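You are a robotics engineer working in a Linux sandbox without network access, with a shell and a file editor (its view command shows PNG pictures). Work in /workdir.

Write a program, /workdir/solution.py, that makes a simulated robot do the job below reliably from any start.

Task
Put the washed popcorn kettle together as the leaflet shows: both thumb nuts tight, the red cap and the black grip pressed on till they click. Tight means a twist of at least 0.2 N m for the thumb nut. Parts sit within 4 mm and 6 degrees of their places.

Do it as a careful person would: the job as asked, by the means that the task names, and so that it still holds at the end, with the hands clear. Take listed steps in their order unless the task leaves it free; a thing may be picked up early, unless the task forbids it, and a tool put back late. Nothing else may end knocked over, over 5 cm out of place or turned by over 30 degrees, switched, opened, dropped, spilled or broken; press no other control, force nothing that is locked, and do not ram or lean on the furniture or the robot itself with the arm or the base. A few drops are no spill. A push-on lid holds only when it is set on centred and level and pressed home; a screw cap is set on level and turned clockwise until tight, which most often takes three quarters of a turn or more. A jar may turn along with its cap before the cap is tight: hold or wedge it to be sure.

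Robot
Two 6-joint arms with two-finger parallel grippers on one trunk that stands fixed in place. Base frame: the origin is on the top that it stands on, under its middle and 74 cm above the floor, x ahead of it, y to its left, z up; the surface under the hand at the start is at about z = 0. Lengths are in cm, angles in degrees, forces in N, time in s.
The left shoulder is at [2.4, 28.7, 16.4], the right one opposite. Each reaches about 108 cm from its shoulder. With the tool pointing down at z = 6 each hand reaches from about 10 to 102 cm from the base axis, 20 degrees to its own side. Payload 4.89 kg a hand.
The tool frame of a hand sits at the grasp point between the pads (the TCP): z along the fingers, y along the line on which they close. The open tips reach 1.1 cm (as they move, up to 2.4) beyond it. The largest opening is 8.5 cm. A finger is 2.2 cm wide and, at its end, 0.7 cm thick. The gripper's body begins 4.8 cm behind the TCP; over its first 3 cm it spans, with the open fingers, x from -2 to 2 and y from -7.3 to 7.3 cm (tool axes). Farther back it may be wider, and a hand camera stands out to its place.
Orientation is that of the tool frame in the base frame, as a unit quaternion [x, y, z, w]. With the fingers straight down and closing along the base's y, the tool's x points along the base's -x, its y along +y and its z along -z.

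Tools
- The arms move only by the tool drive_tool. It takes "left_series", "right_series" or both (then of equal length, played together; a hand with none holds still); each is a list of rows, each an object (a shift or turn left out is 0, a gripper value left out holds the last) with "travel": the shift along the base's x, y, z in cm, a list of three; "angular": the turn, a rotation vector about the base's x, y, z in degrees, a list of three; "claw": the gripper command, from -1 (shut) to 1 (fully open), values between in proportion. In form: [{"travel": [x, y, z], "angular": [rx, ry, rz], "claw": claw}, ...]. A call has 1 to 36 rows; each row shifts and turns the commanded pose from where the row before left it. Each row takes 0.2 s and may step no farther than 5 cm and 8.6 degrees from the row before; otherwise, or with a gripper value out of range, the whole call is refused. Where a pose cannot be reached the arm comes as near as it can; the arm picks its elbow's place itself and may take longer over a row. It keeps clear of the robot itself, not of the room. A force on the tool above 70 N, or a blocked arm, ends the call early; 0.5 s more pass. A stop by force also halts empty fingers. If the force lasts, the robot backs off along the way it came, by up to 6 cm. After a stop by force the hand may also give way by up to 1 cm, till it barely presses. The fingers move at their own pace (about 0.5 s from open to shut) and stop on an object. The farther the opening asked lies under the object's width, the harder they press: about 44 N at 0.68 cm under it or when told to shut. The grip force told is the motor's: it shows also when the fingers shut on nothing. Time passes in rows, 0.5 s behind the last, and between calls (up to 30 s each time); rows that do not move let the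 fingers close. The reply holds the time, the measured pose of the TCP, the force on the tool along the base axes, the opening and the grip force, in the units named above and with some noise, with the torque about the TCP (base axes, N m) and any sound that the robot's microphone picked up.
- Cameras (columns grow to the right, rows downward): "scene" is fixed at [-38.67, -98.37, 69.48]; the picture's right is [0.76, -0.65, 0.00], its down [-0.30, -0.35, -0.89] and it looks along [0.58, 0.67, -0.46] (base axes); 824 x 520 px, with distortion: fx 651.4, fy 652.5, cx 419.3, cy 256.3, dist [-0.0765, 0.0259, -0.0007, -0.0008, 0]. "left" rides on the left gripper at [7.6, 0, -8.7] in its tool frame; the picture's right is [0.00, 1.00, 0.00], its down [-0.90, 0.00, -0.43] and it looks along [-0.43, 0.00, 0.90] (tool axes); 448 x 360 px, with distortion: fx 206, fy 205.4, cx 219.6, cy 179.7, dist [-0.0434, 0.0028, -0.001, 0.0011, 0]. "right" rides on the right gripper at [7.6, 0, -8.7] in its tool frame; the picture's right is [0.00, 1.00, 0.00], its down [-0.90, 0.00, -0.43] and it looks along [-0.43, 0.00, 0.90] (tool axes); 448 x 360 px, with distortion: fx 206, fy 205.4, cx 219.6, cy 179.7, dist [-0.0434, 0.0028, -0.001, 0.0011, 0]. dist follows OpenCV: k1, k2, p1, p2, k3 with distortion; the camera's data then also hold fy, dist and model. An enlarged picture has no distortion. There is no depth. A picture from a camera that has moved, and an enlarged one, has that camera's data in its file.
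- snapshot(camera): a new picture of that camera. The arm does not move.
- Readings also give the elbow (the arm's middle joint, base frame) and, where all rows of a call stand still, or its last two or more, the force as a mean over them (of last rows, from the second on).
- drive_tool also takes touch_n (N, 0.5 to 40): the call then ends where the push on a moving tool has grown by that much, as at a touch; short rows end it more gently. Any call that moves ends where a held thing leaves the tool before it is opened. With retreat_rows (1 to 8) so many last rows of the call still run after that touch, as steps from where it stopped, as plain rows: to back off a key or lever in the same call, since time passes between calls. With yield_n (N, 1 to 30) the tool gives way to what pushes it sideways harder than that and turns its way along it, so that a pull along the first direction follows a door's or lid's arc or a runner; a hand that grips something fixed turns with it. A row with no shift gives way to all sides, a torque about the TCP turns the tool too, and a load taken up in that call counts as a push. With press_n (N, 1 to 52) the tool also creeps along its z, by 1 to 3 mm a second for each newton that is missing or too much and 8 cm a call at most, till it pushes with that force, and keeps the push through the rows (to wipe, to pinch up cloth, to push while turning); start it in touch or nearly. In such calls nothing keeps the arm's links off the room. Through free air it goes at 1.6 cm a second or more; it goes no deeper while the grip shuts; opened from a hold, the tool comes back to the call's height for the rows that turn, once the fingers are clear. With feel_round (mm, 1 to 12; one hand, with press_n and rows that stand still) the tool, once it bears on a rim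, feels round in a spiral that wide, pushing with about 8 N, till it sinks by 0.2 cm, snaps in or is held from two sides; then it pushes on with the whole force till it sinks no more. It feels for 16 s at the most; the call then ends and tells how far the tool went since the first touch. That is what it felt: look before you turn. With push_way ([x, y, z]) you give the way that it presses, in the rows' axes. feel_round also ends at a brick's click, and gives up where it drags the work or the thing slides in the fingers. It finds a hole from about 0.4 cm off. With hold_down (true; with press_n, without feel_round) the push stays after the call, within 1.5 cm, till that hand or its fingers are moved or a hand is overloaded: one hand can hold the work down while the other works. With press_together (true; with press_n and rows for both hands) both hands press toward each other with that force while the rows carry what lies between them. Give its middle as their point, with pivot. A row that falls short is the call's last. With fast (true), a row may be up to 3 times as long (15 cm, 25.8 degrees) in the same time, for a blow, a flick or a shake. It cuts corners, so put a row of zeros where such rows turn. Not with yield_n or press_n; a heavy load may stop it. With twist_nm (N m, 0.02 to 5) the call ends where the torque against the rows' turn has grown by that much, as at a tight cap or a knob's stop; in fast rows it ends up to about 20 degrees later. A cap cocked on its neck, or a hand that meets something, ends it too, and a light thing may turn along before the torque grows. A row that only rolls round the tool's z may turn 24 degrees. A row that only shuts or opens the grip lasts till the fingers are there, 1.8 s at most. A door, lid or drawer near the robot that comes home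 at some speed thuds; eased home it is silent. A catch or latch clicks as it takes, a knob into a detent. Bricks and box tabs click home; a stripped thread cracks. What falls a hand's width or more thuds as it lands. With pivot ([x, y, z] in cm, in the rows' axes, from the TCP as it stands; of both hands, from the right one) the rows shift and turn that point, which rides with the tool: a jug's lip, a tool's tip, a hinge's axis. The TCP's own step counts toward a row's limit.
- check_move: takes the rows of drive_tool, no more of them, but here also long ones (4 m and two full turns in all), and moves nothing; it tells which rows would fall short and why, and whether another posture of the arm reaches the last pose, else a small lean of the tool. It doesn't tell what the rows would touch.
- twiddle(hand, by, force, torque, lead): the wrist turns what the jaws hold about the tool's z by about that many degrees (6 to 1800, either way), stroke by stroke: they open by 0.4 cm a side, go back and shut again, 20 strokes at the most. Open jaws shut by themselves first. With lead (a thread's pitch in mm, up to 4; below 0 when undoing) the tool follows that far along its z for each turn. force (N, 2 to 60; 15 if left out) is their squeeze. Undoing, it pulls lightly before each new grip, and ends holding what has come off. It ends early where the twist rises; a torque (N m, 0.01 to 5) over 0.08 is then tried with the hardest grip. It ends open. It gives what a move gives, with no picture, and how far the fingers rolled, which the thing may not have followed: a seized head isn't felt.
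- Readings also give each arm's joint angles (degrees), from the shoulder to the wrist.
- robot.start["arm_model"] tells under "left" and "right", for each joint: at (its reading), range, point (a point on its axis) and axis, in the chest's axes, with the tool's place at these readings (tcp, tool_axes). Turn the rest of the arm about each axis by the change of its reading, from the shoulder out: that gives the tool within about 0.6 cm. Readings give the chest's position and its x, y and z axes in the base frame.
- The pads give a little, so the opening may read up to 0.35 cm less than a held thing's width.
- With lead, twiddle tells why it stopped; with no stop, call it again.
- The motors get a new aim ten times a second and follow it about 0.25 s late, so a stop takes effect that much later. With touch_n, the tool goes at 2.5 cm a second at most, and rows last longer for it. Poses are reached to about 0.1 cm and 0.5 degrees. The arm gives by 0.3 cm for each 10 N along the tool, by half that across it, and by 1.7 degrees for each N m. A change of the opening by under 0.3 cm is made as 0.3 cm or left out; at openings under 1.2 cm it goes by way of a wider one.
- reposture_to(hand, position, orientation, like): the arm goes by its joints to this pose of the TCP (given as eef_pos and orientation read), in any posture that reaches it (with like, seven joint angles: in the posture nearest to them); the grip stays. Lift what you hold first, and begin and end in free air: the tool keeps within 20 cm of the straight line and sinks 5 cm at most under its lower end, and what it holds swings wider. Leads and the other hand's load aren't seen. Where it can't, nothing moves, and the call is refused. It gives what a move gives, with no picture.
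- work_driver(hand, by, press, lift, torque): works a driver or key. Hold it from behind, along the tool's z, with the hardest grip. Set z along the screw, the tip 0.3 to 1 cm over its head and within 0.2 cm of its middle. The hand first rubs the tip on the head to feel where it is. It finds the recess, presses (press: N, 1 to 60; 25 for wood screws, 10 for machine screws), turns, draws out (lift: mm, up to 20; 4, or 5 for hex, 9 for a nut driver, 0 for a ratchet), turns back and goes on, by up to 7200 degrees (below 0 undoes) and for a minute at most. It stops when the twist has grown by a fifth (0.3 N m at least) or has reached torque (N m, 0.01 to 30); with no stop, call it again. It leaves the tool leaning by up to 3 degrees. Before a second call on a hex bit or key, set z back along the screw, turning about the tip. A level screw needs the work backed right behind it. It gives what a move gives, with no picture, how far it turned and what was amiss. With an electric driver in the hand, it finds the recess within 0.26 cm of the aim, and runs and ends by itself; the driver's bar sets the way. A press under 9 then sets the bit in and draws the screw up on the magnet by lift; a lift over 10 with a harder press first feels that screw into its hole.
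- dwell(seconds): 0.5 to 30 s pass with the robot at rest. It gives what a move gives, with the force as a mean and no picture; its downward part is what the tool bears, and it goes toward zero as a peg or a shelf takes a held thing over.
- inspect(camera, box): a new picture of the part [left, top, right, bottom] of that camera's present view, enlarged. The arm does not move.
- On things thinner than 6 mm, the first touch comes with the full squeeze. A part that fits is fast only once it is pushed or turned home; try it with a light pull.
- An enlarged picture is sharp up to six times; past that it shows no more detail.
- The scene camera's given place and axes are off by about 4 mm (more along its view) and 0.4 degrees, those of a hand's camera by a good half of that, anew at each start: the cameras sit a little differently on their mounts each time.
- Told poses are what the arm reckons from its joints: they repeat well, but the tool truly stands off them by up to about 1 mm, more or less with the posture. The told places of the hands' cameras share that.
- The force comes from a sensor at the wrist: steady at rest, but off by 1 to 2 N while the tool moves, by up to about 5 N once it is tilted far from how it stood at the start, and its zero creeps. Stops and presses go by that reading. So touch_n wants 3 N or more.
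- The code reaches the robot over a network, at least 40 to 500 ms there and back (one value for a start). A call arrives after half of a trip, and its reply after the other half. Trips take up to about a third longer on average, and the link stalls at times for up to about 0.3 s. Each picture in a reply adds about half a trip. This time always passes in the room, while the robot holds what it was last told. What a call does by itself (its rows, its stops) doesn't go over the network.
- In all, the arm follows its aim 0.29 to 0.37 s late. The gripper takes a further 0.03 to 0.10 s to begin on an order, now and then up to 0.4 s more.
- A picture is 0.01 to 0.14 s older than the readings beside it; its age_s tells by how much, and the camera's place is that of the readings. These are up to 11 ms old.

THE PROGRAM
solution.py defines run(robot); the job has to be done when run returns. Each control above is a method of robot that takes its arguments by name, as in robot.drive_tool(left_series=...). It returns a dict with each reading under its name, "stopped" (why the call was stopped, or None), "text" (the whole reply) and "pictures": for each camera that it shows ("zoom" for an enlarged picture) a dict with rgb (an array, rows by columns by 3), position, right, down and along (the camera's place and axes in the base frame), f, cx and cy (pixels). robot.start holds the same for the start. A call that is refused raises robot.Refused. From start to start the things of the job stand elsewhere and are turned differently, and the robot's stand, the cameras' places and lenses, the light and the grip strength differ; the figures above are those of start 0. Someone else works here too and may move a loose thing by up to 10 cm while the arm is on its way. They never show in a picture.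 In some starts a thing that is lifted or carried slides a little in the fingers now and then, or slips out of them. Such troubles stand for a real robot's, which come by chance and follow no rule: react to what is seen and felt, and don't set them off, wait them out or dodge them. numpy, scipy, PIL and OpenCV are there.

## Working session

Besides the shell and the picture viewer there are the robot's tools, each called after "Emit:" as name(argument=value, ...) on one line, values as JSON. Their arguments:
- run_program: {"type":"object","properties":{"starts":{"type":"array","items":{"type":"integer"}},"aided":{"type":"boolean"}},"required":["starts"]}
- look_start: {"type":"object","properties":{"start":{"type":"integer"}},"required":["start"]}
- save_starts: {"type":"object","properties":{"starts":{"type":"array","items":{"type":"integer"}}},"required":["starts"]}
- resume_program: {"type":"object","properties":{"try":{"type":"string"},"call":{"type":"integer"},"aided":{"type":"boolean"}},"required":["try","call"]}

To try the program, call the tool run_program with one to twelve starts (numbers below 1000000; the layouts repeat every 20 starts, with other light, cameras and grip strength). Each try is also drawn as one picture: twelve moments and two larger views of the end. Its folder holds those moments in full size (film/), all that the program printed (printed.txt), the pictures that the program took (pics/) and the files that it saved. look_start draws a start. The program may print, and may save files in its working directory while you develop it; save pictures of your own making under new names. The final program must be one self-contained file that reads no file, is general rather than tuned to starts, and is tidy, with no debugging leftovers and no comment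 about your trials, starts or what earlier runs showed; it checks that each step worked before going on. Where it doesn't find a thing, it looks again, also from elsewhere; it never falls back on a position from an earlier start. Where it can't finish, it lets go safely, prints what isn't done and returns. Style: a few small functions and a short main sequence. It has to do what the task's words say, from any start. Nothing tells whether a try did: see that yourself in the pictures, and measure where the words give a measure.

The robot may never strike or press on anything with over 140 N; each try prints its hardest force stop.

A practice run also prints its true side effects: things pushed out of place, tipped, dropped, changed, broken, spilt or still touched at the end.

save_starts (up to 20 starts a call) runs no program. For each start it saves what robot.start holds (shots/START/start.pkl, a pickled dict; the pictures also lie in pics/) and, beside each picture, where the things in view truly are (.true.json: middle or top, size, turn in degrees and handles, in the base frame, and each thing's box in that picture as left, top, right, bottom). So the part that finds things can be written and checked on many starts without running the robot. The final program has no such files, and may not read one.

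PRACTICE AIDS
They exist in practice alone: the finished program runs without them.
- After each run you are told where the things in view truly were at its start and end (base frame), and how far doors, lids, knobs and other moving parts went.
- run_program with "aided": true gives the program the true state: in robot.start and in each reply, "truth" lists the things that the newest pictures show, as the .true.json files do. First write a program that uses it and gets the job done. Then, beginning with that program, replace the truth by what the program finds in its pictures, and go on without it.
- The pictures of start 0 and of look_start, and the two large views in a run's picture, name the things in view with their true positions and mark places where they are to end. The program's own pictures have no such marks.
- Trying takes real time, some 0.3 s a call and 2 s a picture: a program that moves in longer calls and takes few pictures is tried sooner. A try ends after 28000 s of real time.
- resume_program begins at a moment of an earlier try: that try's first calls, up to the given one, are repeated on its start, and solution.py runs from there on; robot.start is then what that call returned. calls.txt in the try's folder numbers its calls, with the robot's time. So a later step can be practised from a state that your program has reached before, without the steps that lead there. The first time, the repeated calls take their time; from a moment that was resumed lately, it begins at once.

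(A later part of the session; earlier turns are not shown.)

```bash
cd /workdir && cat src/d_parts.py src/e_finding.py
```

```text
# ---------------------------------------------------------------- the parts (frames: on the axis, at the foot, z up)

def drum(radius, low, high, at=(0, 0)):
    """Points on an upright cylinder's wall."""
    return np.vstack([ring(radius, z, at)[::1 if radius > 3 else 3, 0] for z in np.linspace(low, high, int(high - low) + 2)])


def block(low, high, step=0.8):
    return np.stack(np.meshgrid(*[np.linspace(a, b, int((b - a) / step) + 2) for a, b in zip(low, high)]), -1).reshape(-1, 3)


def oblong(x, y, z):
    return [(x, y, z), (x, -y, z), (-x, -y, z), (-x, y, z)]


def post(eye, radius, top, length, at=(0, 0)):
    return np.vstack([ring(radius - 0.11, top, at), turned(eye, [(radius, top - length), (radius, top - 0.15)], at)])


def within_wall(strokes, eye, radius, rim):
    """Those strokes in a vessel that the eye sees over its rim."""
    points = strokes[:, 0]
    return strokes[norm((points + (eye - points) * ((rim - points[:, 2:]) / (eye[2] - points[:, 2:])))[:, :2], axis=1) < radius]


def shell_outline(eye):
    floor = np.vstack([ring(radius + side, 2.21) for radius in (2.35, 4.35, 6.35) for side in (-0.125, 0.125)])
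    return [within_wall(floor, eye, 8.1, 7), post(eye, 0.4, PEG_TOP, 1.8, PEG), *[post(eye, 0.3, STUD_TOP, 2.5, at) for at in STUDS]]


def leaflet_outline(eye):
    return [apply(BOARD, strokes) for strokes in (line((0, -21, 0), (0, 21, 0)), *[line((0, y, 0), (0, y, 18)) for y in (-21, 21)])]


def pot_outline(eye):
    return [ring(8.0, 8.2), ring(7.7, 8.2), within_wall(post(eye, 0.4, 2.6, 1.8), eye, 7.6, 8.2)]


def stirrer_outline(eye):
    arms = [pose((0, 0, 0.33), (0, 0, yaw)) @ pose(turn=(0, 90, 0)) for yaw in (0, 90, 180, 270)]
    return [turned(eye, [(0.4, 3.6), (0.4, 9.7)]), turned(eye, [(0.9, 0.7), (0.9, 3.0), (0.4, 3.2)]),
            *[apply(arm, turned(apply(inv(arm), eye), [(0.17, 1.2), (0.17, 6.8)])) for arm in arms]]


def shaft_outline(eye):
    """The square top of the stirrer's shaft."""
    corners = np.array(oblong(0.28, 0.28, 12.45))
    seen = [corner for corner in corners if (corner[:2] * (eye - corner)[:2] > 0).any()]
    return [loop(corners, 0.04), loop(oblong(0.16, 0.16, 12.6), 0.04), *[line(corner, corner - 1.1 * UP) for corner in seen]]


def bar_outline(eye):
    return [loop(oblong(1.5, 11.8, 0.5)), ring(0.47, 0.5), *[ring(0.36, 0.5, at) for at in STUDS]]


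def lid_outline(eye):
    return [ring(8.2, 0.85, span=(-77, 78)), *[line((x, -7.9, 1.45), (x, 7.9, 1.45)) for x in (1.62, 1.84)],
            turned(eye, [(1.0, 1.6), (1.08, 2.65), (0.8, 3), (0, 3)], KNOB)]


def gear_outline(eye):
    teeth = [apply(flat(yaw=15 * tooth + yaw), (radius, 0, 0.92))
             for tooth in range(24) for radius, yaw in ((2.24, 0), (2.61, 3.5), (2.61, 11.5))]
    return [loop(teeth, 1)[::2], turned(eye, [(1.1, 0.92), (1.1, 1.6), (0, 1.6)]), loop(oblong(0.3, 0.3, 1.6), 0.03)]


def lathed(*profile):
    return lambda eye: [turned(eye, profile)]


def grasps(width, low, yaws=range(0, 360, 15), tilts=(0, 15, 30, 45), at=(0, 0), depth=0.0):
    """Tool poses in a part's frame, with the pads on either side of an upright axis and down to the height low."""
    result = []
    for tilt in sorted({*tilts, *np.negative(tilts)}):
        lean = np.sin(np.radians(tilt))
        aside = 0 if depth else 0.8 * lean
        height = low + (depth * np.cos(np.radians(tilt)) if depth else (1.1 - abs(aside)) * abs(lean))
        result += [pointing((*at, height), yaw, tilt) @ flat(aside, 0, depth - fingertip(width)) for yaw in yaws]
    return np.array(result)


def lying(radius, angle=90):
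    return pose((0, 0, radius), (0, -angle, 0))


@dataclass(eq=False)
class Kind:
    name: str
    outline: object                 # its strokes as seen from an eye, in its own frame
    cloud: np.ndarray               # points of its surface
    level: float = 0.0              # the height at which its shape shows from above
    period: float = 0.0             # it looks the same after this turn (0: it is round)
    width: float = 0.0              # between the pads
    grasps: np.ndarray = None
    tint: int = GREY
    rests: tuple = (np.eye(4),)     # the ways in which it can lie on a level top, the usual one first
    sway: float = 180.0             # how far it may be turned from facing the robot


@dataclass(eq=False)
class Thing:
    kind: Kind
    pose: np.ndarray = None         # None while it is not found
    home: np.ndarray = None         # where it last lay on the table


STUDS, STUD_TOP, PEG, PEG_TOP, KNOB = ((0, 10.4), (0, -10.4)), 12.32, (-13.0, 0), 9.03, (4.8, 0)
NUT_HOME = 11.1                     # the height of the crossbar's top
STAND = np.vstack([drum(6, 0, 7.5, (-3, 0)), drum(4, 7, 11, (-3, 0)), block((-13, -5, 10), (8.5, 5, 14.5), 1.5),
                   apply(pose((-1, 0, 12), (0, -15, 0)), drum(3.5, 0, 86)[::7])])
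BOARD = pose((-9.65, 0, 0), (0, 25, 0))
SHELL = Kind("shell", shell_outline, np.vstack([
    drum(8.8, 0, 7), block((-14.3, -1.2, 5.7), (-8.5, 1.2, 6.5)), drum(0.4, 6.5, PEG_TOP, PEG),
    *[block((-1.2, y - 1.7, 6.5), (1.2, y + 1.7, 9)) for y in (-10, 10)], *[drum(0.3, 9, STUD_TOP, at) for at in STUDS]]), 7, 360)
LEAFLET = Kind("leaflet", leaflet_outline, apply(BOARD, block((0, -21, 0), (0, 21, 29.2), 1.2)), 0, 360, sway=30)
REST = Kind("wooden rest", None, np.vstack([block((-3.5, y - 0.5, 0), (3.5, y + 0.5, 1.4)) for y in (-7, 7)]))
STUD = Kind("stud", lambda eye: [post(eye, 0.3, STUD_TOP, 1.1)], drum(0.3, 11.2, STUD_TOP))
HANDLE_PEG = Kind("peg", lambda eye: [post(eye, 0.4, PEG_TOP, 1.8)], drum(0.4, 7.2, PEG_TOP))
SHAFT = Kind("shaft", shaft_outline, drum(0.4, 11.5, 12.6), period=90)
POT = Kind("inner pot", pot_outline, drum(8, 0, 8.2), 8.2, 0, 0.3,
           np.array([flat(yaw=yaw) @ grasp for yaw in range(0, 360, 15) for grasp in grasps(0.3, 6, (90, -90), (0,), (7.85, 0), 1)]))
STIRRER = Kind("stirrer", stirrer_outline,
               np.vstack([drum(0.4, 0, 12.5)[::6], *[block((-x, -y, 0.3), (x, y, 0.3), 0.4) for x, y in ((6.8, 0), (0, 6.8))]]),
               0.3, 90, 0.8, grasps(0.8, 7.6, depth=1.2))
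SPACER = Kind("spacer", lathed((0.35, 0), (0.9, 0), (0.9, 1.57), (0.35, 1.57)), drum(0.9, 0, 1.6), 1, 0, 1.8, grasps(1.8, 0.25),
              GREY, (np.eye(4), lying(0.9)))
BAR = Kind("crossbar", bar_outline, block((-1.5, -11.8, 0), (1.5, 11.8, 0.5)), 0.5, 180, 3.0, grasps(3, -0.5, (90, -90), (0, 20), depth=0.75),
           GREY, (flat(z=1.4),))
NUT = Kind("thumb nut", lathed((0, 0.6), (1.29, 0.6), (1.29, 1.5), (0.34, 1.5)), drum(1.3, 0, 1.5), 1, 0, 2.6, grasps(2.6, 0.4),
           BRASS, (np.eye(4), lying(1.3), lying(1.5, 180)))
LID = Kind("half lid", lid_outline,
           np.vstack([ring(8.2, 0.7, span=(-78, 80))[::2, 0], block((1.7, -7.9, 0.6), (1.7, 7.9, 1.4)), drum(1.1, 1, 3, KNOB)]),
           0.9, 360, 2.15, grasps(2.15, 1.5, at=KNOB))
BUSH = Kind("shaft bush", lathed((0.46, 0), (0.89, 0), (0.89, 1.36), (0.46, 1.36)), drum(0.9, 0, 1.4), 0.7, 0, 1.8, grasps(1.8, 0.25),
            BRASS, (np.eye(4), lying(0.9)))
GEAR = Kind("drive gear", gear_outline, np.vstack([drum(2.6, 0, 0.9), drum(1.1, 1, 1.6)]), 0.7, 90, 5.1, grasps(5.1, 0.1))
GRIP = Kind("black grip", lathed((0.45, 0), (1.06, 0), (1.09, 2.35), (1.38, 5), (1.28, 6.6), (0.78, 7), (0, 7)),
            drum(1.3, 0, 7), 4, 0, 2.75, grasps(2.75, 4.7, (-15, 0, 15, 165, 180, 195), range(30, 140, 15), depth=0.45), GREY,
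            (lying(1.08, 86.4), flat(yaw=180) @ lying(1.08, 86.4)))
CAP = Kind("red cap", lathed((0.4, 0), (1, 0), (1, 1.51), (0.8, 1.7), (0, 1.7)), drum(1, 0, 1.7), 0.9, 0, 2.0, grasps(2, 0.3),
           RED, (np.eye(4), lying(1), lying(1.7, 180)))


# ---------------------------------------------------------------- finding things in a picture

TABLE = ((-6, -76), (76, 66))       # the part of the top that is searched


def middle_of(kind, frame):
    points = apply(frame, kind.cloud)
    return (points.min(0) + points.max(0)) / 2


def centred(kind, rest):
    return shifted(rest, -middle_of(kind, rest) * (1, 1, 0))


def turns_freely(kind, frame):
    """Whether a turn about the vertical leaves the thing as it is."""
    return not kind.period and abs(frame[2, 2]) > 0.99


def grid(area, step):
    return np.stack(np.meshgrid(*[np.arange(*span, step) for span in np.transpose(area)], 0, indexing="ij"), -1)[:, :, 0]


def stencil(shape, whole, step):
    """A filter that gives the mean within a level shape, less the mean on the free table just round it."""
    size, band = int(np.abs(whole).max() / step) + 7, 1.4 / step
    within = np.zeros((2 * size + 1, 2 * size + 1), np.float32)
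    shrink = 1 - np.minimum(0.3 / np.maximum(norm(shape, axis=1, keepdims=True), 0.1), 1)
    for share in (1, 0.8, 0.6, 0.4):
        within[tuple(np.round(shape * shrink * share / step + size).astype(int).T)] = 1
    hulls = [cv2.convexHull(np.round(points[:, ::-1] / step + size).astype(np.int32)) for points in (shape, whole)]
    near, away = [cv2.distanceTransform(cv2.fillConvexPoly(np.ones(within.shape, np.uint8), hull, 0), cv2.DIST_L2, 5) for hull in hulls]
    around = (away > 0.4 * band) & (near <= band)
    return within / within.sum() - around / around.sum(dtype=np.float32)


def guesses(kind, picture):
    """Spots on the table (level poses) where the picture has the kind's tint in its shape, best first."""
    rest = centred(kind, kind.rests[0])
    points, level = apply(rest, kind.cloud), apply(rest, (0, 0, kind.level))[2]
    size = norm(points[:, :2], axis=1).max()
    step = np.clip(size / 25, 0.25, 0.7)
    places = grid(TABLE, step)
    tinted = picture.tint_at(kind.tint, places + level * UP, 0.4)
    sway = 0.5 if turns_freely(kind, rest) else min(kind.sway, (kind.period or 360) / 2)
    yaws = np.arange(-sway, sway, np.clip(np.degrees(2.5 * step / size), 5, 20))
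    shapes = [apply(flat(yaw=yaw), points)[:, :2] for yaw in yaws]
    scores = np.array([cv2.filter2D(tinted, -1, stencil(shape[np.abs(points[:, 2] - level) < 2.2], shape, step)) for shape in shapes])
    yaws, scores = yaws[scores.argmax(0)], scores.max(0)
    while scores.max() > 0.5:
        spot = np.unravel_index(scores.argmax(), scores.shape)
        yield flat(*places[spot], yaws[spot])
        scores[norm(places - places[spot], axis=2) < size + 0.5] = 0


def refine(kind, picture, frame, reach):
    """Fit a resting thing's pose within this reach; also tells what share of its outline is seen."""
    middle = middle_of(kind, frame)
    size = norm(apply(frame, kind.cloud)[:, :2] - middle[:2], axis=1).max()
    step = max(1.5 / picture.pixels_per_cm(middle), reach / 14)
    turn = 1e-6 if turns_freely(kind, frame) else 12 if size > 3 else (kind.period or 360) / 2
    turns = np.arange(0, turn, min(np.degrees(2 * step / size), 3 if kind.period else 8))
    starts = [flat(*middle, yaw) @ pose(-middle) @ frame for yaw in np.unique([turns, -turns])]
    rough = slide(kind.outline, picture, starts, reach, step)
    frame, found = fit(kind.outline, [picture], rough, (0.3, 0.3, 0, 0, 0, 6), np.geomspace(min(step, size / 10), 0.015, 3))
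    return frame, found * min(2 * sample(picture.clear, picture.project(apply(frame, kind.cloud))).mean(), 1)


def table_edge(picture):
    """How far the table's warm colour reaches to the left."""
    places = grid(((10, 35), (50, 80)), 0.5)
    warmth = np.median(sample(picture.chroma, picture.project(places))[..., 0], 0)
    return places[0, np.gradient(warmth).argmin(), 1]
```

```bash
cd /workdir && cat src/f_arm.py src/g_looking.py
```

```text
# ---------------------------------------------------------------- free space

class Space:
    """The free space of an arm at some opening, with a load (points in the tool's frame) and its partner at some pose."""

    def __init__(self, arm, opening, partner_tool, ignore=(), load=()):
        self.arm, room, partner = arm, arm.room, arm.partner
        things = [thing for thing in room.things if thing.pose is not None and thing is not arm.part and thing not in ignore]
        self.obstacles = cKDTree(np.vstack([STAND] + [apply(thing.pose, thing.kind.cloud) for thing in things]))
        self.partner = np.concatenate(partner.balls(partner.joints([partner_tool]), hand_balls(FULL_OPENING)), 1)
        self.hand = np.vstack([hand_balls(opening), *[(*point, 0.1, 3.5) for point in load]])

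    def gaps(self, joints):
        """For each posture the free space round each ball of the arm, and how much of it each ball should have."""
        upper, fore, wrist, hand = self.arm.balls(joints, self.hand)
        balls = np.concatenate([upper[:, 6:], fore, wrist, hand], 1)
        x, y, z, radius = balls.transpose(2, 0, 1)
        nearest = self.obstacles.query(balls[..., :3], distance_upper_bound=10)[0]
        free = np.min([nearest, z + 0.4, self.arm.room.wall - y, np.maximum(TABLE[1][0] - x, z - 25)], 0) - radius
        free = np.minimum(free, gap_between(balls, self.partner) - 2)
        outer, own = wrist.shape[1] + len(self.hand), len(self.hand)
        free[:, -outer:] = np.minimum(free[:, -outer:], gap_between(balls[:, -outer:], upper) - 1.5)
        free[:, -own:] = np.minimum(free[:, -own:], gap_between(hand, fore))
        return free, np.concatenate([np.full(free.shape[1] - own, 2.5), self.hand[:, 4]])


def strain(arm, stages, opening, ignore=()):
    """For each of a set of tool poses, given at several stages: a cost of crowding and awkwardness; inf if it won't do."""
    joints = np.array([arm.joints(tools) for tools in stages])
    space, cost = Space(arm, opening, arm.partner.park, ignore), np.full(joints.shape[1], np.inf)
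    fine = np.isfinite(joints).all((0, 2))
    crowding = np.max([1 - np.divide(*space.gaps(stage[fine])).min(1) for stage in joints], 0).clip(0)
    off_middle = np.abs(joints[0, fine] - JOINT_RANGE.mean(0)) / np.ptp(JOINT_RANGE, axis=0) * 2
    cost[fine] = np.where(crowding < 0.85, crowding, np.inf) + 0.1 * (off_middle ** 4).sum(1) + 0.004 * np.abs(joints[0, fine, 0])
    return cost + lean(stages[0])


def lean(tools):
    return 0.4 * np.arccos(np.clip(-tools[:, 2, 2], -1, 1)) ** 2


def leg(a, b):
    """Postures on the straight line from a to b, close enough together to be checked."""
    return np.linspace(a, b, int(np.abs((b - a) / JOINT_STEP).max()) + 2)


def ways(arm, goal):
    """Ways to the goal as lists of tool poses, shortest first; only near their ends may they be as tight as those are."""
    cloud = arm.part.kind.cloud if arm.part else ()
    space = Space(arm, arm.opening, arm.partner.tool, load=apply(arm.hold, cloud[::len(cloud) // 50 + 1]) if arm.part else ())
    ends = np.array([arm.aim, goal])
    stops = arm.joints([*ends, arm.park, *[lift(end, by) for end in ends for lift in (raised, backed) for by in (4, 8, 14, 22)]])
    if np.isnan(stops[:2]).any():
        return
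    at_ends, need = space.gaps(stops[:2])

    def is_free(joints):
        tools = arm.tools(joints)
        away = norm(tools[:, None, :3, 3] - ends[:, :3, 3], axis=2, keepdims=True)
        allowed = np.minimum((at_ends - 0.2 + 0.1 * away).min(1), np.maximum(need, 2))
        return (space.gaps(joints)[0] >= allowed).all(1) & (tools[:, 2, 3] > ends[:, 2, 3].min() - 4)

    stops, random = stops[np.isfinite(stops).all(1)], np.random.default_rng(0)
    mixes = np.einsum("ijk,ijl->ik", random.choice(stops, (400, 2)), random.dirichlet((0.5, 0.5), 400)[..., None])
    stops = np.vstack([stops, np.clip(mixes + random.normal(0, 9 * JOINT_STEP, (400, 6)), *(JOINT_RANGE + [[5], [-5]]))])
    stops = np.vstack([stops[:2], stops[2:][is_free(stops[2:])]])
    lengths, checked = norm((stops[:, None] - stops) / JOINT_STEP, axis=2) + 5, set()
    while len(checked) < 500:
        total, before = dijkstra(lengths, indices=1, return_predecessors=True)
        if np.isinf(total[0]):
            return
        legs = [(0, before[0])]
        while legs[-1][1] != 1:
            legs.append((legs[-1][1], before[legs[-1][1]]))
        for i, j in sorted(set(legs) - checked):
            checked.add((i, j))
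            if not is_free(leg(stops[i], stops[j])).all():
                lengths[i, j] = lengths[j, i] = np.inf
                break
        else:
            yield [*arm.tools(np.vstack([leg(stops[i], stops[j])[::-2][::-1] for i, j in legs])[:-1]), goal]
            lengths[tuple(np.transpose(legs)[::-1])] += 100


# ---------------------------------------------------------------- an arm

PARKS = {"right": pointing((38, -62, 46)), "left": pointing((42, 36, 46), -20)}


class Arm:
    """One arm with its readings, its load and its camera."""

    def __init__(self, room, side):
        self.room, self.side, self.park = room, side, PARKS[side]
        self.mirror = np.diag([1, -1 if side == "left" else 1, 1, 1])
        self.bias = np.eye(4)       # correction of the arm's told poses
        self.mount = np.eye(4)      # correction of its camera's place in the hand
        self.wood = np.zeros(2)     # the table's chroma in its last wide picture
        self.part = None            # the thing in the hand
        self.hold = None            # its pose in the tool's frame
        self.seen = None            # the same, as the camera alone would have it
        self.read(room.robot.start)
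        self.aim, self.lens = self.tool, room.robot.start["pictures"][side]
        self.lens_mount = inv(self.tool) @ told_pose(self.lens)

    @property
    def partner(self):
        return next(arm for arm in self.room.arms if arm is not self)

    @property
    def parked(self):
        return norm(step_between(self.tool, self.park)[0]) < 2

    def joints(self, tools):
        return joints_for(self.mirror @ np.array(tools) @ self.mirror)

    def tools(self, joints):
        return self.mirror @ linkage(joints)[0] @ self.mirror

    def balls(self, joints, hand):
        """Upper arm, forearm, wrist and hand as balls in the base frame."""
        tools, links = linkage(joints)
        tools = self.mirror @ tools @ self.mirror
        places = hand[:, :3] @ tools[:, :3, :3].transpose(0, 2, 1) + tools[:, None, :3, 3]
        return [link @ self.mirror for link in links] + [np.insert(places, 3, hand[:, 3], axis=2)]

    def read(self, reply):
        place, turn = reply[f"{self.side}_eef_pos"], Rotation.from_quat(reply[f"{self.side}_orientation"])
        self.tool, self.opening = self.bias @ pose(place, turn.as_rotvec(degrees=True)), reply[f"{self.side}_width"]
        self.room.heard += reply.get("heard") or ""
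        return reply["stopped"]

    def series(self, steps):
        return {f"{self.side}_series": [{"travel": list(map(float, shift)), "angular": list(map(float, turn))} for shift, turn in steps]}

    def drive(self, steps, **options):
        """Play rows, each a shift and a turn; tells why they were stopped, if they were."""
        return self.read(self.room.robot.drive_tool(**self.series(steps), **options))

    def move(self, *stops, pace=4.5, **options):
        """Go in straight lines through these tool poses, at so many cm a row; tells whether it got there."""
        steps = []
        for a, b in zip((self.aim,) + stops, stops):
            shift, turn = step_between(a, b)
            count = int(np.ceil(max(norm(shift) / pace, norm(turn) / 8.4, 0.01)))
            steps += [(shift / count, turn / count)] * count
        stopped = any(self.drive(steps[first:first + 36], **options) for first in range(0, len(steps), 36))
        arrived = not stopped and norm(step_between(self.tool, stops[-1])[0]) < 1.5
        self.aim = stops[-1] if arrived else self.tool
        return arrived

    def settle(self, goal):
        """Go to a near pose and take out what the arm is still off by."""
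        self.move(goal, goal, pace=1.5)
        for _ in range(3):
            shift, turn = step_between(self.tool, goal)
            if norm(shift) > 1 or (norm(shift) < 0.05 and norm(turn) < 0.6):
                break
            self.drive([(shift, turn * (0.6 < norm(turn) < 5)), STILL])

    def travel(self, goal, *then):
        """Go to the goal clear of everything, and only if the arm could go on from there through the further poses."""
        if goal is not self.park and not self.partner.parked:
            self.partner.travel(self.partner.park)
        for way in islice(ways(self, goal), 4):
            stops = [self.aim, *way[:-1:len(way) // 30 + 1], goal, *then]
            if "every row is in reach" in self.room.robot.check_move(**self.series(map(step_between, stops, stops[1:])))["text"]:
                if not self.move(*way):
                    raise Trouble(f"the {self.side} arm was stopped on its way")
                return
        raise NoWay(f"the {self.side} arm has no free way")

    def jaws(self, opening):
        claw = float(np.clip(2 * opening / FULL_OPENING - 1, -1, 1))
        self.read(self.room.robot.drive_tool(**{f"{self.side}_series": [{"claw": claw}]}))

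    def in_view(self, points):
        """Where the camera has these points (pixels, without distortion) and how far off."""
        seen = apply(inv(self.tool @ self.lens_mount @ self.mount), points)
        return self.lens["f"] * seen[:, :2] / np.maximum(seen[:, 2:], 1) + (self.lens["cx"], self.lens["cy"]), seen[:, 2]

    def picture(self, around=None):
        """A picture from the hand's camera: the whole view, or enlarged round these points."""
        if around is None:
            data = self.room.robot.snapshot(camera=self.side)["pictures"][self.side]
            self.wood = wood_in(data["rgb"])
        else:
            uv, size = self.in_view(around)[0], np.array(self.lens["rgb"].shape[1::-1])
            half = size / 2 * np.clip(1.1 * (np.ptp(uv, axis=0) / size).max(), 1 / 6, 1)
            middle = np.clip((uv.min(0) + uv.max(0)) / 2, half, size - half)
            box = [int(round(edge)) for edge in (*(middle - half), *(middle + half))]
            data = self.room.robot.inspect(camera=self.side, box=box)["pictures"]["zoom"]
        picture = Picture(data, self.bias @ told_pose(data) @ self.mount, self.wood)
        for corners in finger_blocks(self.opening):
            picture.hide(apply(self.tool, corners))
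        return picture


class Room:
    """The robot and what it knows of its table."""

    def __init__(self, robot):
        self.robot, self.things, self.heard = robot, [], ""
        self.wall = 57.0            # as near as it can be to the left arm, till it is seen
        self.arms = [Arm(self, side) for side in ("right", "left")]

    def expect(self, *kinds):
        self.things += [Thing(kind) for kind in kinds]
        return self.things[-len(kinds):]


# ---------------------------------------------------------------- going to things and looking at them

HOVER = 7.0                         # how far a hand stays back to look before it goes in
OVERVIEWS = [("right", pointing((56, -42, 40), 0, 25)), ("right", pointing((42, -16, 36), 0, 25)),
             ("left", pointing((56, 14, 36), 0, 25)), ("left", pointing((44, 36, 38), 0, 25)),
             ("left", pointing((38, 28, 24), 0, 50)), ("right", pointing((38, -28, 24), 0, 50)),
             ("left", pointing((42, 16, 36), 0, 25)), ("left", pointing((30, 0, 26), 0, 45)),
             ("right", pointing((36, -8, 26), 25, 50)), ("right", pointing((40, -48, 28), 0, 35)),
             ("right", pointing((30, -66, 28), -30, 50)), ("right", pointing((50, -20, 32), 90, 25))]


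def choices(room, tools, opening, ignore=(), extra=0, usable=lambda arm, tool: True):
    """Arms with one of these tool poses that they are free to go into and out of; best first, and no two alike."""
    stages = [tools, backed(tools, HOVER / 2), backed(tools, HOVER), raised(tools, 3)]
    costs = np.array([strain(arm, stages, opening, ignore) + extra + 0.1 * arm.parked for arm in room.arms])
    given = []
    for side, index in zip(*np.unravel_index(np.argsort(costs, None)[:np.isfinite(costs).sum()], costs.shape)):
        arm, tool = room.arms[side], tools[index]
        if all(other is not arm or norm(step_between(tool, that)[1]) > 40 for other, that in given) and usable(arm, tool):
            given.append((arm, tool))
            yield arm, tool


def visits(options, opening):
    """Go to hover before each of these choices that there is a way to."""
    for arm, tool in islice(options, 6):
        with suppress(NoWay):
            if abs(arm.opening - opening) > 0.3:
                arm.jaws(opening)
            arm.travel(backed(tool, HOVER), tool)
            yield arm, tool


def approach(options, opening):
    for visit in visits(options, opening):
        return visit
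    raise Trouble("no hand gets to it")


def margin_round(kind, frame, margin):
    return np.vstack([apply(frame, kind.cloud) + shift for shift in margin * np.vstack([np.eye(3), -np.eye(3)])])


def look_closely(arm, thing):
    """Correct a resting thing's pose from an enlarged picture; tells whether it was there."""
    frame, found = refine(thing.kind, arm.picture(margin_round(thing.kind, thing.pose, 1)), thing.pose, 0.8)
    if found > 0.55:
        thing.pose = frame
    return found > 0.55


def sight(room, thing):
    """Look closely at a thing: from where a hand is if that will do, else from further sides."""
    middle = middle_of(thing.kind, thing.pose)
    for arm in room.arms:
        (uv,), (depth,) = arm.in_view([middle])
        if 8 < depth < 28 and (np.abs(uv - (220, 130)) < (150, 100)).all() and look_closely(arm, thing):
            return True
    top = apply(thing.pose, thing.kind.cloud)[:, 2].max()
    tools = np.array([pointing((*middle[:2], top + 4), yaw, 10) for yaw in range(0, 360, 30)])
    return any(look_closely(arm, thing) for arm, _ in islice(visits(choices(room, tools, 6), 6), 3))


def unclaimed(room, picture):
    """The picture without the robot's feet and the things that are known already."""
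    for radius, at in ((5.5, (-3, 0)), (7, SHOULDER[:2]), (7, SHOULDER[:2] * (1, -1))):
        picture.hide(drum(radius, 0, 14, at))
    for thing in room.things:
        if thing.pose is not None:
            picture.hide(margin_round(thing.kind, thing.pose, 0.2))
    return picture


def spot(arm, picture, thing):
    """Seek a thing in a wide picture, and make sure of it and of how it lies in an enlarged one."""
    kind = thing.kind
    for guess in islice(guesses(kind, unclaimed(arm.room, picture)), 2):
        frames = [guess @ centred(kind, rest) for rest in kind.rests]
        enlarged = unclaimed(arm.room, arm.picture(margin_round(kind, frames[0], 2)))
        frames, found = zip(*[refine(kind, enlarged, frame, max(1.2, np.ptp(kind.cloud) / 14)) for frame in frames])
        best = np.argmax([found[0] + 0.08, *found[1:]])
        if found[best] > 0.65:
            thing.pose = thing.home = frames[best]
            return


def find(room, things, views=OVERVIEWS):
    """Look over the table from one view after another till all these things are found."""
    for side, tool in views:
        with suppress(NoWay):
            arm = next(arm for arm in room.arms if arm.side == side)
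            arm.jaws(FULL_OPENING)
            arm.travel(tool)
            picture = arm.picture()
            for thing in things:
                if thing.pose is None:
                    spot(arm, picture, thing)
        if all(thing.pose is not None for thing in things):
            return
    raise Trouble("not found: " + ", ".join(thing.kind.name for thing in things if thing.pose is None))


def calibrate(arm, shell):
    """Correct a hand's camera from views all round the empty shell; gives the shell's pose as this arm has it."""
    spots = [drum(6.6, 2, 2)] + [block((-1.5,) * 3, (1.5,) * 3, 9) + at for at in ((*STUDS[0], 11.5), (*STUDS[1], 11.5), (*PEG, 8))]
    pictures = []
    for yaw in (0, 90, -90, 180):
        with suppress(NoWay):
            arm.travel(pointing((*shell.pose[:2, 3], 17), yaw))
            pictures += [arm.picture(apply(shell.pose, points)) for points in spots]
    if len(pictures) < 3 * len(spots):
        raise Trouble(f"the {arm.side} arm can't go round the shell")
    before = pictures[0].pose
    frame, found = fit(shell_outline, pictures, shell.pose, (0.5, 0.5, 0.05, 0, 0, 1), (0.25, 0.12, 0.06, 0.03, 0.015),
                       camera_play=(0.3, 0.3, 0.3, 0.4, 0.4, 0.4, 0.5))
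    if found < 0.6:
        raise Trouble("the shell is not where it was seen")
    arm.mount = arm.mount @ inv(before) @ pictures[0].pose
    return frame


def survey(room, shell, leaflet, bar):
    """Find the wall, bring both hands' cameras to agree on the shell, and find all other things."""
    right, left = room.arms
    for arm in room.arms:
        arm.move(raised(arm.aim, max(42 - arm.aim[2, 3], 0)))
    for arm in room.arms:
        arm.travel(arm.park)
    room.wall = table_edge(left.picture()) + 4.5
    find(room, [shell, leaflet])
    by_left = calibrate(left, shell)
    shell.pose = calibrate(right, shell)
    left.bias = shell.pose @ inv(by_left)
    left.tool, left.aim = left.bias @ left.tool, left.bias @ left.aim
    find(room, room.things)
    room.things.append(Thing(REST, flat(*bar.pose[:2, 3], 0, yaw_of(bar.pose))))
```

```bash
cd /workdir && cat src/h_hands.py src/i_steps.py
```

```text
# ---------------------------------------------------------------- taking, carrying and setting down

FREE = (0.3, 0.3, 0.3, 3, 3, 3)     # the play of a held thing's pose
HOPS = sorted((np.array([0.12 * (i + j / 2), 0.104 * j, 0]) for i in range(-2, 3) for j in range(-2, 3)), key=norm)[:19]


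@dataclass
class Seat:
    """Where a thing is to rest, with the heights above that at which it meets something that it must slip over or into."""
    place: np.ndarray
    entries: tuple = ()
    guide: np.ndarray = None        # the pose of what it meets first, if that may stand off the place
    rest: np.ndarray = None         # how it is to lie there, if not upright

    @property
    def rise(self):
        return max(self.entries, default=1) + 4

    def places(self, kind):
        places = np.array([self.place @ flat(yaw=yaw) for yaw in np.arange(0, 360, kind.period or 15)])
        return places if self.rest is None else places @ self.rest


def on_table(thing):
    return thing.pose[2, 3] < 2


def holds(arm, kind):
    return max(kind.width - 0.5, kind.width / 2) < arm.opening < kind.width + 0.35


def open_for(kind):
    return min(kind.width + 2.2, FULL_OPENING)


def placings(arm, thing, hold, seat):
    """The poses at its seat that an arm, so holding a thing, is free to give it; best first."""
    places = seat.places(thing.kind)
    tools = places @ inv(hold)
    cost = strain(arm, [tools, raised(tools, seat.rise), backed(tools, HOVER)], thing.kind.width + 1, [thing])
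    return places[np.argsort(cost)[:np.isfinite(cost).sum()]]


def grasp_options(room, thing, seat):
    """Arms and tool poses that take a thing where it lies and can bring it to the seat."""
    kind = thing.kind
    return list(islice(choices(room, thing.pose @ kind.grasps, open_for(kind), [thing], lean(seat.places(kind)[0] @ kind.grasps),
                               lambda arm, tool: len(placings(arm, thing, inv(tool) @ thing.pose, seat))), 5))


def close_on(arm, thing, tool):
    """Go in, shut the fingers on a thing and see how it lies in them; tells whether they have it."""
    if not arm.move(tool, touch_n=8):
        return False
    arm.settle(tool)
    arm.jaws(0)
    outline, pictures = thing.kind.outline, [arm.picture(margin_round(thing.kind, thing.pose, 0.4))]
    frame, found = fit(outline, pictures, thing.pose, (0.2, 0.2, 0, 0, 0, 3))
    if found > 0.4 and holds(arm, thing.kind):
        arm.part, arm.hold, arm.seen = thing, inv(arm.tool) @ frame, inv(arm.tool) @ fit(outline, pictures, frame, FREE)[0]
    return arm.part is thing


def take(thing, options):
    """Pick a thing up by the first of these options that there is a way to."""
    arm, planned = approach(options, open_for(thing.kind))
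    if not look_closely(arm, thing):
        thing.pose = None
        raise Trouble("it is not where it was seen")
    tool = min(thing.pose @ thing.kind.grasps, key=lambda other: norm(step_between(planned, other)))
    arm.move(backed(tool, HOVER))
    if not close_on(arm, thing, tool):
        arm.jaws(open_for(thing.kind))
        arm.move(backed(arm.aim, HOVER), pace=1.5)
        raise Trouble("the fingers did not get it")
    if not arm.move(raised(arm.aim, 3 if on_table(thing) else 17 - thing.pose[2, 3]), pace=1.5):
        raise Trouble("it could not be lifted")
    return arm


def has_slid(arm):
    """Look whether the held thing has moved in the fingers, and if so note how it lies in them now."""
    kind, before = arm.part.kind, arm.tool @ arm.seen
    picture = arm.picture(margin_round(kind, before, 0.4))
    now, found = fit(kind.outline, [picture], before, FREE)
    if found < 0.6:
        picture = arm.picture(margin_round(kind, before, 3))
        starts = [arm.tool @ pose((0, 0, 1.5), (0, angle, 0)) @ flat(z=-1.5) @ arm.seen for angle in range(-20, 21, 4)]
        now, found = fit(kind.outline, [picture], slide(kind.outline, picture, starts, 3, 0.12, arm.tool[:3, ::2].T), FREE)
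    if found < 0.6 or not holds(arm, kind):
        raise Trouble("it has slid too far in the fingers")
    moved = norm(picture.project(apply(now, kind.cloud)) - picture.project(apply(before, kind.cloud)), axis=1)
    if np.median(moved) < 0.06 * picture.pixels_per_cm(middle_of(kind, now)):
        return False
    arm.hold, arm.seen = inv(arm.tool) @ now @ inv(arm.seen) @ arm.hold, inv(arm.tool) @ now
    return True


def sink(arm, height):
    """Go straight down to a height, pushing lightly for as long as that helps; tells how far above it the tool stays."""
    for touch in (4, 6, 6, 6, 6):
        before = arm.tool[2, 3]
        if arm.move(raised(arm.aim, height - arm.aim[2, 3]), pace=0.25, touch_n=touch) or before - arm.tool[2, 3] < 0.03:
            break
    return arm.tool[2, 3] - height


def thread(arm, tool, entry):
    """Get past an entry above this tool pose, hopping sideways where it is held up; gives the hop that did it."""
    held_up = not arm.move(raised(tool, entry + 0.5), touch_n=5)
    for hop in HOPS:
        if not holds(arm, arm.part.kind):
            break
        if held_up:
            arm.move(raised(arm.aim, 0.5))
        arm.settle(raised(shifted(tool, hop), arm.aim[2, 3] - tool[2, 3]))
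        held_up = sink(arm, tool[2, 3] + max(entry - 0.7, 0.25)) > 0.12
        if not held_up:
            return hop
    return None


def lower(arm, place, seat):
    """Lower the held thing through its entries till it bears on its seat; tells whether it got there."""
    tool = place @ inv(arm.hold)
    aside = np.zeros(3) if seat.guide is None else (seat.guide - place)[:3, 3] * (1, 1, 0)
    for entry in seat.entries:
        hop = thread(arm, shifted(tool, aside), entry)
        if hop is None:
            return False
        tool, aside = shifted(tool, hop), np.zeros(3)
    return 0.2 < sink(arm, tool[2, 3] - 0.6) < 1.2 and holds(arm, arm.part.kind)


def release(arm, place):
    thing, arm.part = arm.part, None
    thing.pose = place
    if on_table(thing):
        thing.home = place
    arm.jaws(thing.kind.width + 1)
    arm.move(backed(arm.aim, HOVER), pace=1.5)


def hover(arm, seat):
    """Bring the held thing over its seat; gives the pose that it is to have there."""
    for place in placings(arm, arm.part, arm.hold, seat)[:4]:
        with suppress(NoWay):
            arm.travel(raised(place, seat.rise) @ inv(arm.hold), place @ inv(arm.hold))
            return place
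    raise Trouble("there is no way to its seat")


def set_down(arm, seat):
    """Put the held thing on its seat and let go."""
    for _ in range(5):
        place = hover(arm, seat)
        level = arm.aim[2, 3]
        if not has_slid(arm):
            if lower(arm, place, seat):
                return release(arm, place if seat.rest is not None else seat.place)
            arm.move(raised(arm.aim, level - arm.aim[2, 3]), pace=1.5)
    raise Trouble("it does not go onto its seat")


def put_back(arm):
    """Set what a hand still holds down where it came from; if it has dropped out, it counts as lost."""
    thing = arm.part
    for _ in range(2):
        with suppress(Trouble):
            if holds(arm, thing.kind):
                arm.travel(raised(thing.home, 5) @ inv(arm.hold))
                sink(arm, arm.aim[2, 3] - 6.5)
                return release(arm, thing.home)
    if holds(arm, thing.kind):
        raise Trouble(f"the {thing.kind.name} can't be put back")
    arm.part = thing.pose = None


def open_spot(room, thing):
    """A seat on the open table from which a thing is easier to take, or nearer to standing upright."""
    kind, spots = thing.kind, grid(((42, -60), (51, 33)), 2).reshape(-1, 3)
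    others = np.vstack([apply(other.pose, other.kind.cloud) for other in room.things if other is not thing])
    merit = np.minimum(cKDTree(others[:, :2]).query(spots[:, :2])[0], 14) - 0.05 * norm(spots - thing.pose[:3, 3], axis=1)
    return Seat(flat(*spots[merit.argmax()]), rest=centred(kind, kind.rests[int(thing.pose[2, 2] < -0.5)]))


# ---------------------------------------------------------------- the steps

def mark_on(room, thing, kind=None, at=(0, 0)):
    """The pose on the table's level of a thing, or of a feature of it, from a close look."""
    mark = Thing(kind or thing.kind, thing.pose @ flat(*at))
    if not sight(room, mark):
        raise Trouble(f"the {mark.kind.name} is not to be seen")
    return flat(*mark.pose[:2, 3], 0, yaw_of(mark.pose))


def between(left, right):
    """The level pose midway between two marks, with its y toward the first."""
    across = left[:2, 3] - right[:2, 3]
    return flat(*(left + right)[:2, 3] / 2, 0, np.degrees(np.arctan2(-across[0], across[1])))


def confirm(room, thing):
    """See that a thing sits where it was set."""
    place = thing.pose
    if not sight(room, thing):
        thing.pose = None
        raise Trouble("it is not on its seat")
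    if apart(thing.pose, place) > 0.35 or (thing.kind.period > 90 and abs(yaw_of(inv(place) @ thing.pose)) > 4):
        raise Trouble("it sits askew")


def recover(room, thing):
    """Empty the hands, and find the thing again if it is lost, looking first where it lay."""
    for arm in room.arms:
        if arm.part:
            put_back(arm)
    if thing.pose is None:
        find(room, [thing], sorted(OVERVIEWS[:6], key=lambda view: apart(view[1], thing.home)) + OVERVIEWS[6:])


def fit_on(room, thing, find_seat):
    """Bring a thing to its seat, by way of the open table if it lies badly, and try again after a trouble."""
    room.heard = ""
    for attempt in range(9):
        try:
            seat = find_seat() if on_table(thing) else Seat(thing.home)
            options = grasp_options(room, thing, seat)
            if not options:
                seat = open_spot(room, thing)
                options = grasp_options(room, thing, seat)
            first = attempt // 2 % max(len(options), 1)
            set_down(take(thing, options[first:] + options[:first]), seat)
            if not on_table(thing):
                return confirm(room, thing)
        except Trouble as trouble:
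            print(f"{thing.kind.name}: {trouble}")
            recover(room, thing)
    raise Trouble(f"the {thing.kind.name} could not be fitted")


def screw_down(room, nut):
    """Turn a nut that sits on its stud's thread till the twist has risen; tells whether it is down and tight."""
    tools = nut.pose @ grasps(NUT.width, 0.4, tilts=(0,))
    arm, tool = approach(choices(room, tools, open_for(NUT), [nut]), open_for(NUT))
    stop = ""
    if arm.move(tool, touch_n=8):
        arm.settle(tool)
        stops = (arm.read(room.robot.twiddle(hand=arm.side, by=1800, force=15, torque=0.3, lead=1)) for _ in range(5))
        stop = next(filter(None, stops), "")
        nut.pose = raised(nut.pose, max(arm.tool[2, 3] - tool[2, 3], NUT_HOME - nut.pose[2, 3]))
    arm.aim = arm.tool
    arm.jaws(open_for(NUT))
    arm.move(backed(arm.aim, HOVER), pace=1.5)
    return "torque asked for" in stop and nut.pose[2, 3] < NUT_HOME + 0.25


def press_home(room, thing):
    """Press on a thing's top with shut fingertips, harder and harder; tells whether it has clicked."""
    top = apply(thing.pose, thing.kind.cloud)[:, 2].max() + fingertip(0)
    tools = np.array([pointing((*thing.pose[:2, 3], top), yaw) for yaw in range(0, 360, 30)])
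    arm, tool = approach(choices(room, tools, 0, [thing]), 0)
    arm.settle(raised(tool, 1.5))
    if sink(arm, top - 1) > 0.2:
        for force in (12, 20, 28, 36, 44, 52):
            if "snap" not in room.heard:
                arm.drive([STILL] * 8, press_n=force)
    arm.aim = arm.tool
    arm.move(raised(arm.aim, HOVER), pace=0.7)
    return "snap" in room.heard


def fasten(room, thing, action):
    if not any(action(room, thing) for _ in range(3)):
        raise Trouble(f"the {thing.kind.name} could not be fastened")


def steps_for(room):
    """The things that the survey must know, and the leaflet's steps: each a part, how to find its seat, and how to fasten it."""
    shell, leaflet, pot, bar, *lids, stirrer, grip, gear = room.expect(SHELL, LEAFLET, POT, BAR, LID, LID, STIRRER, GRIP, GEAR)
    nuts, (cap, bush), spacers = room.expect(NUT, NUT), room.expect(CAP, BUSH), room.expect(SPACER, SPACER)

    def stud(at):
        return mark_on(room, shell, STUD, at)

    def shaft():
        return mark_on(room, stirrer, SHAFT)

    def lid_seat(yaw):
        return Seat(between(*[mark_on(room, nut) for nut in nuts]) @ flat(z=9.7, yaw=yaw), (0.9,))

    return (shell, leaflet, bar), [
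        (pot, lambda: Seat(raised(mark_on(room, shell), 2.2), (6.8, 4.8)), None),
        (stirrer, lambda: Seat(raised(mark_on(room, pot), 2.5), (7.9, 2.3)), None),
        *[(spacer, lambda at=at: Seat(raised(stud(at), 9.0), (3.3,)), None) for spacer, at in zip(spacers, STUDS)],
        (bar, lambda: Seat(raised(between(*map(stud, STUDS)), 10.6), (4.5, 1.72), guide=shaft()), None),
        *[(nut, lambda at=at: Seat(raised(stud(at), NUT_HOME + 0.58), (0.64,)), screw_down) for nut, at in zip(nuts, STUDS)],
        *[(lid, lambda yaw=yaw: lid_seat(yaw), None) for lid, yaw in zip(lids, (0, 180))],
        (bush, lambda: Seat(raised(shaft(), 11.1), (4.0,)), None),
        (gear, lambda: Seat(raised(shaft(), 12.5), (2.6,)), None),
        (grip, lambda: Seat(raised(mark_on(room, shell, HANDLE_PEG, PEG), 6.7), (2.3,)), press_home),
        (cap, lambda: Seat(raised(shaft(), 14.25), (0.85,)), press_home)]


def stand_clear(room):
    """Set down what is still held, and take both hands away."""
    for arm in sorted(room.arms, key=lambda arm: arm.parked):
        with suppress(Trouble, room.robot.Refused):
            if arm.part:
                put_back(arm)
            arm.travel(arm.park)


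def run(robot):
    room = Room(robot)
    landmarks, steps = steps_for(room)
    try:
        survey(room, *landmarks)
        while steps:
            thing, find_seat, action = steps[0]
            fit_on(room, thing, find_seat)
            if action:
                fasten(room, thing, action)
            steps.pop(0)
        print("The kettle is put together.")
    except (Trouble, robot.Refused) as trouble:
        print(f"Stopped: {trouble}. Not done: {', '.join(step[0].kind.name for step in steps)}.")
    stand_clear(room)
```

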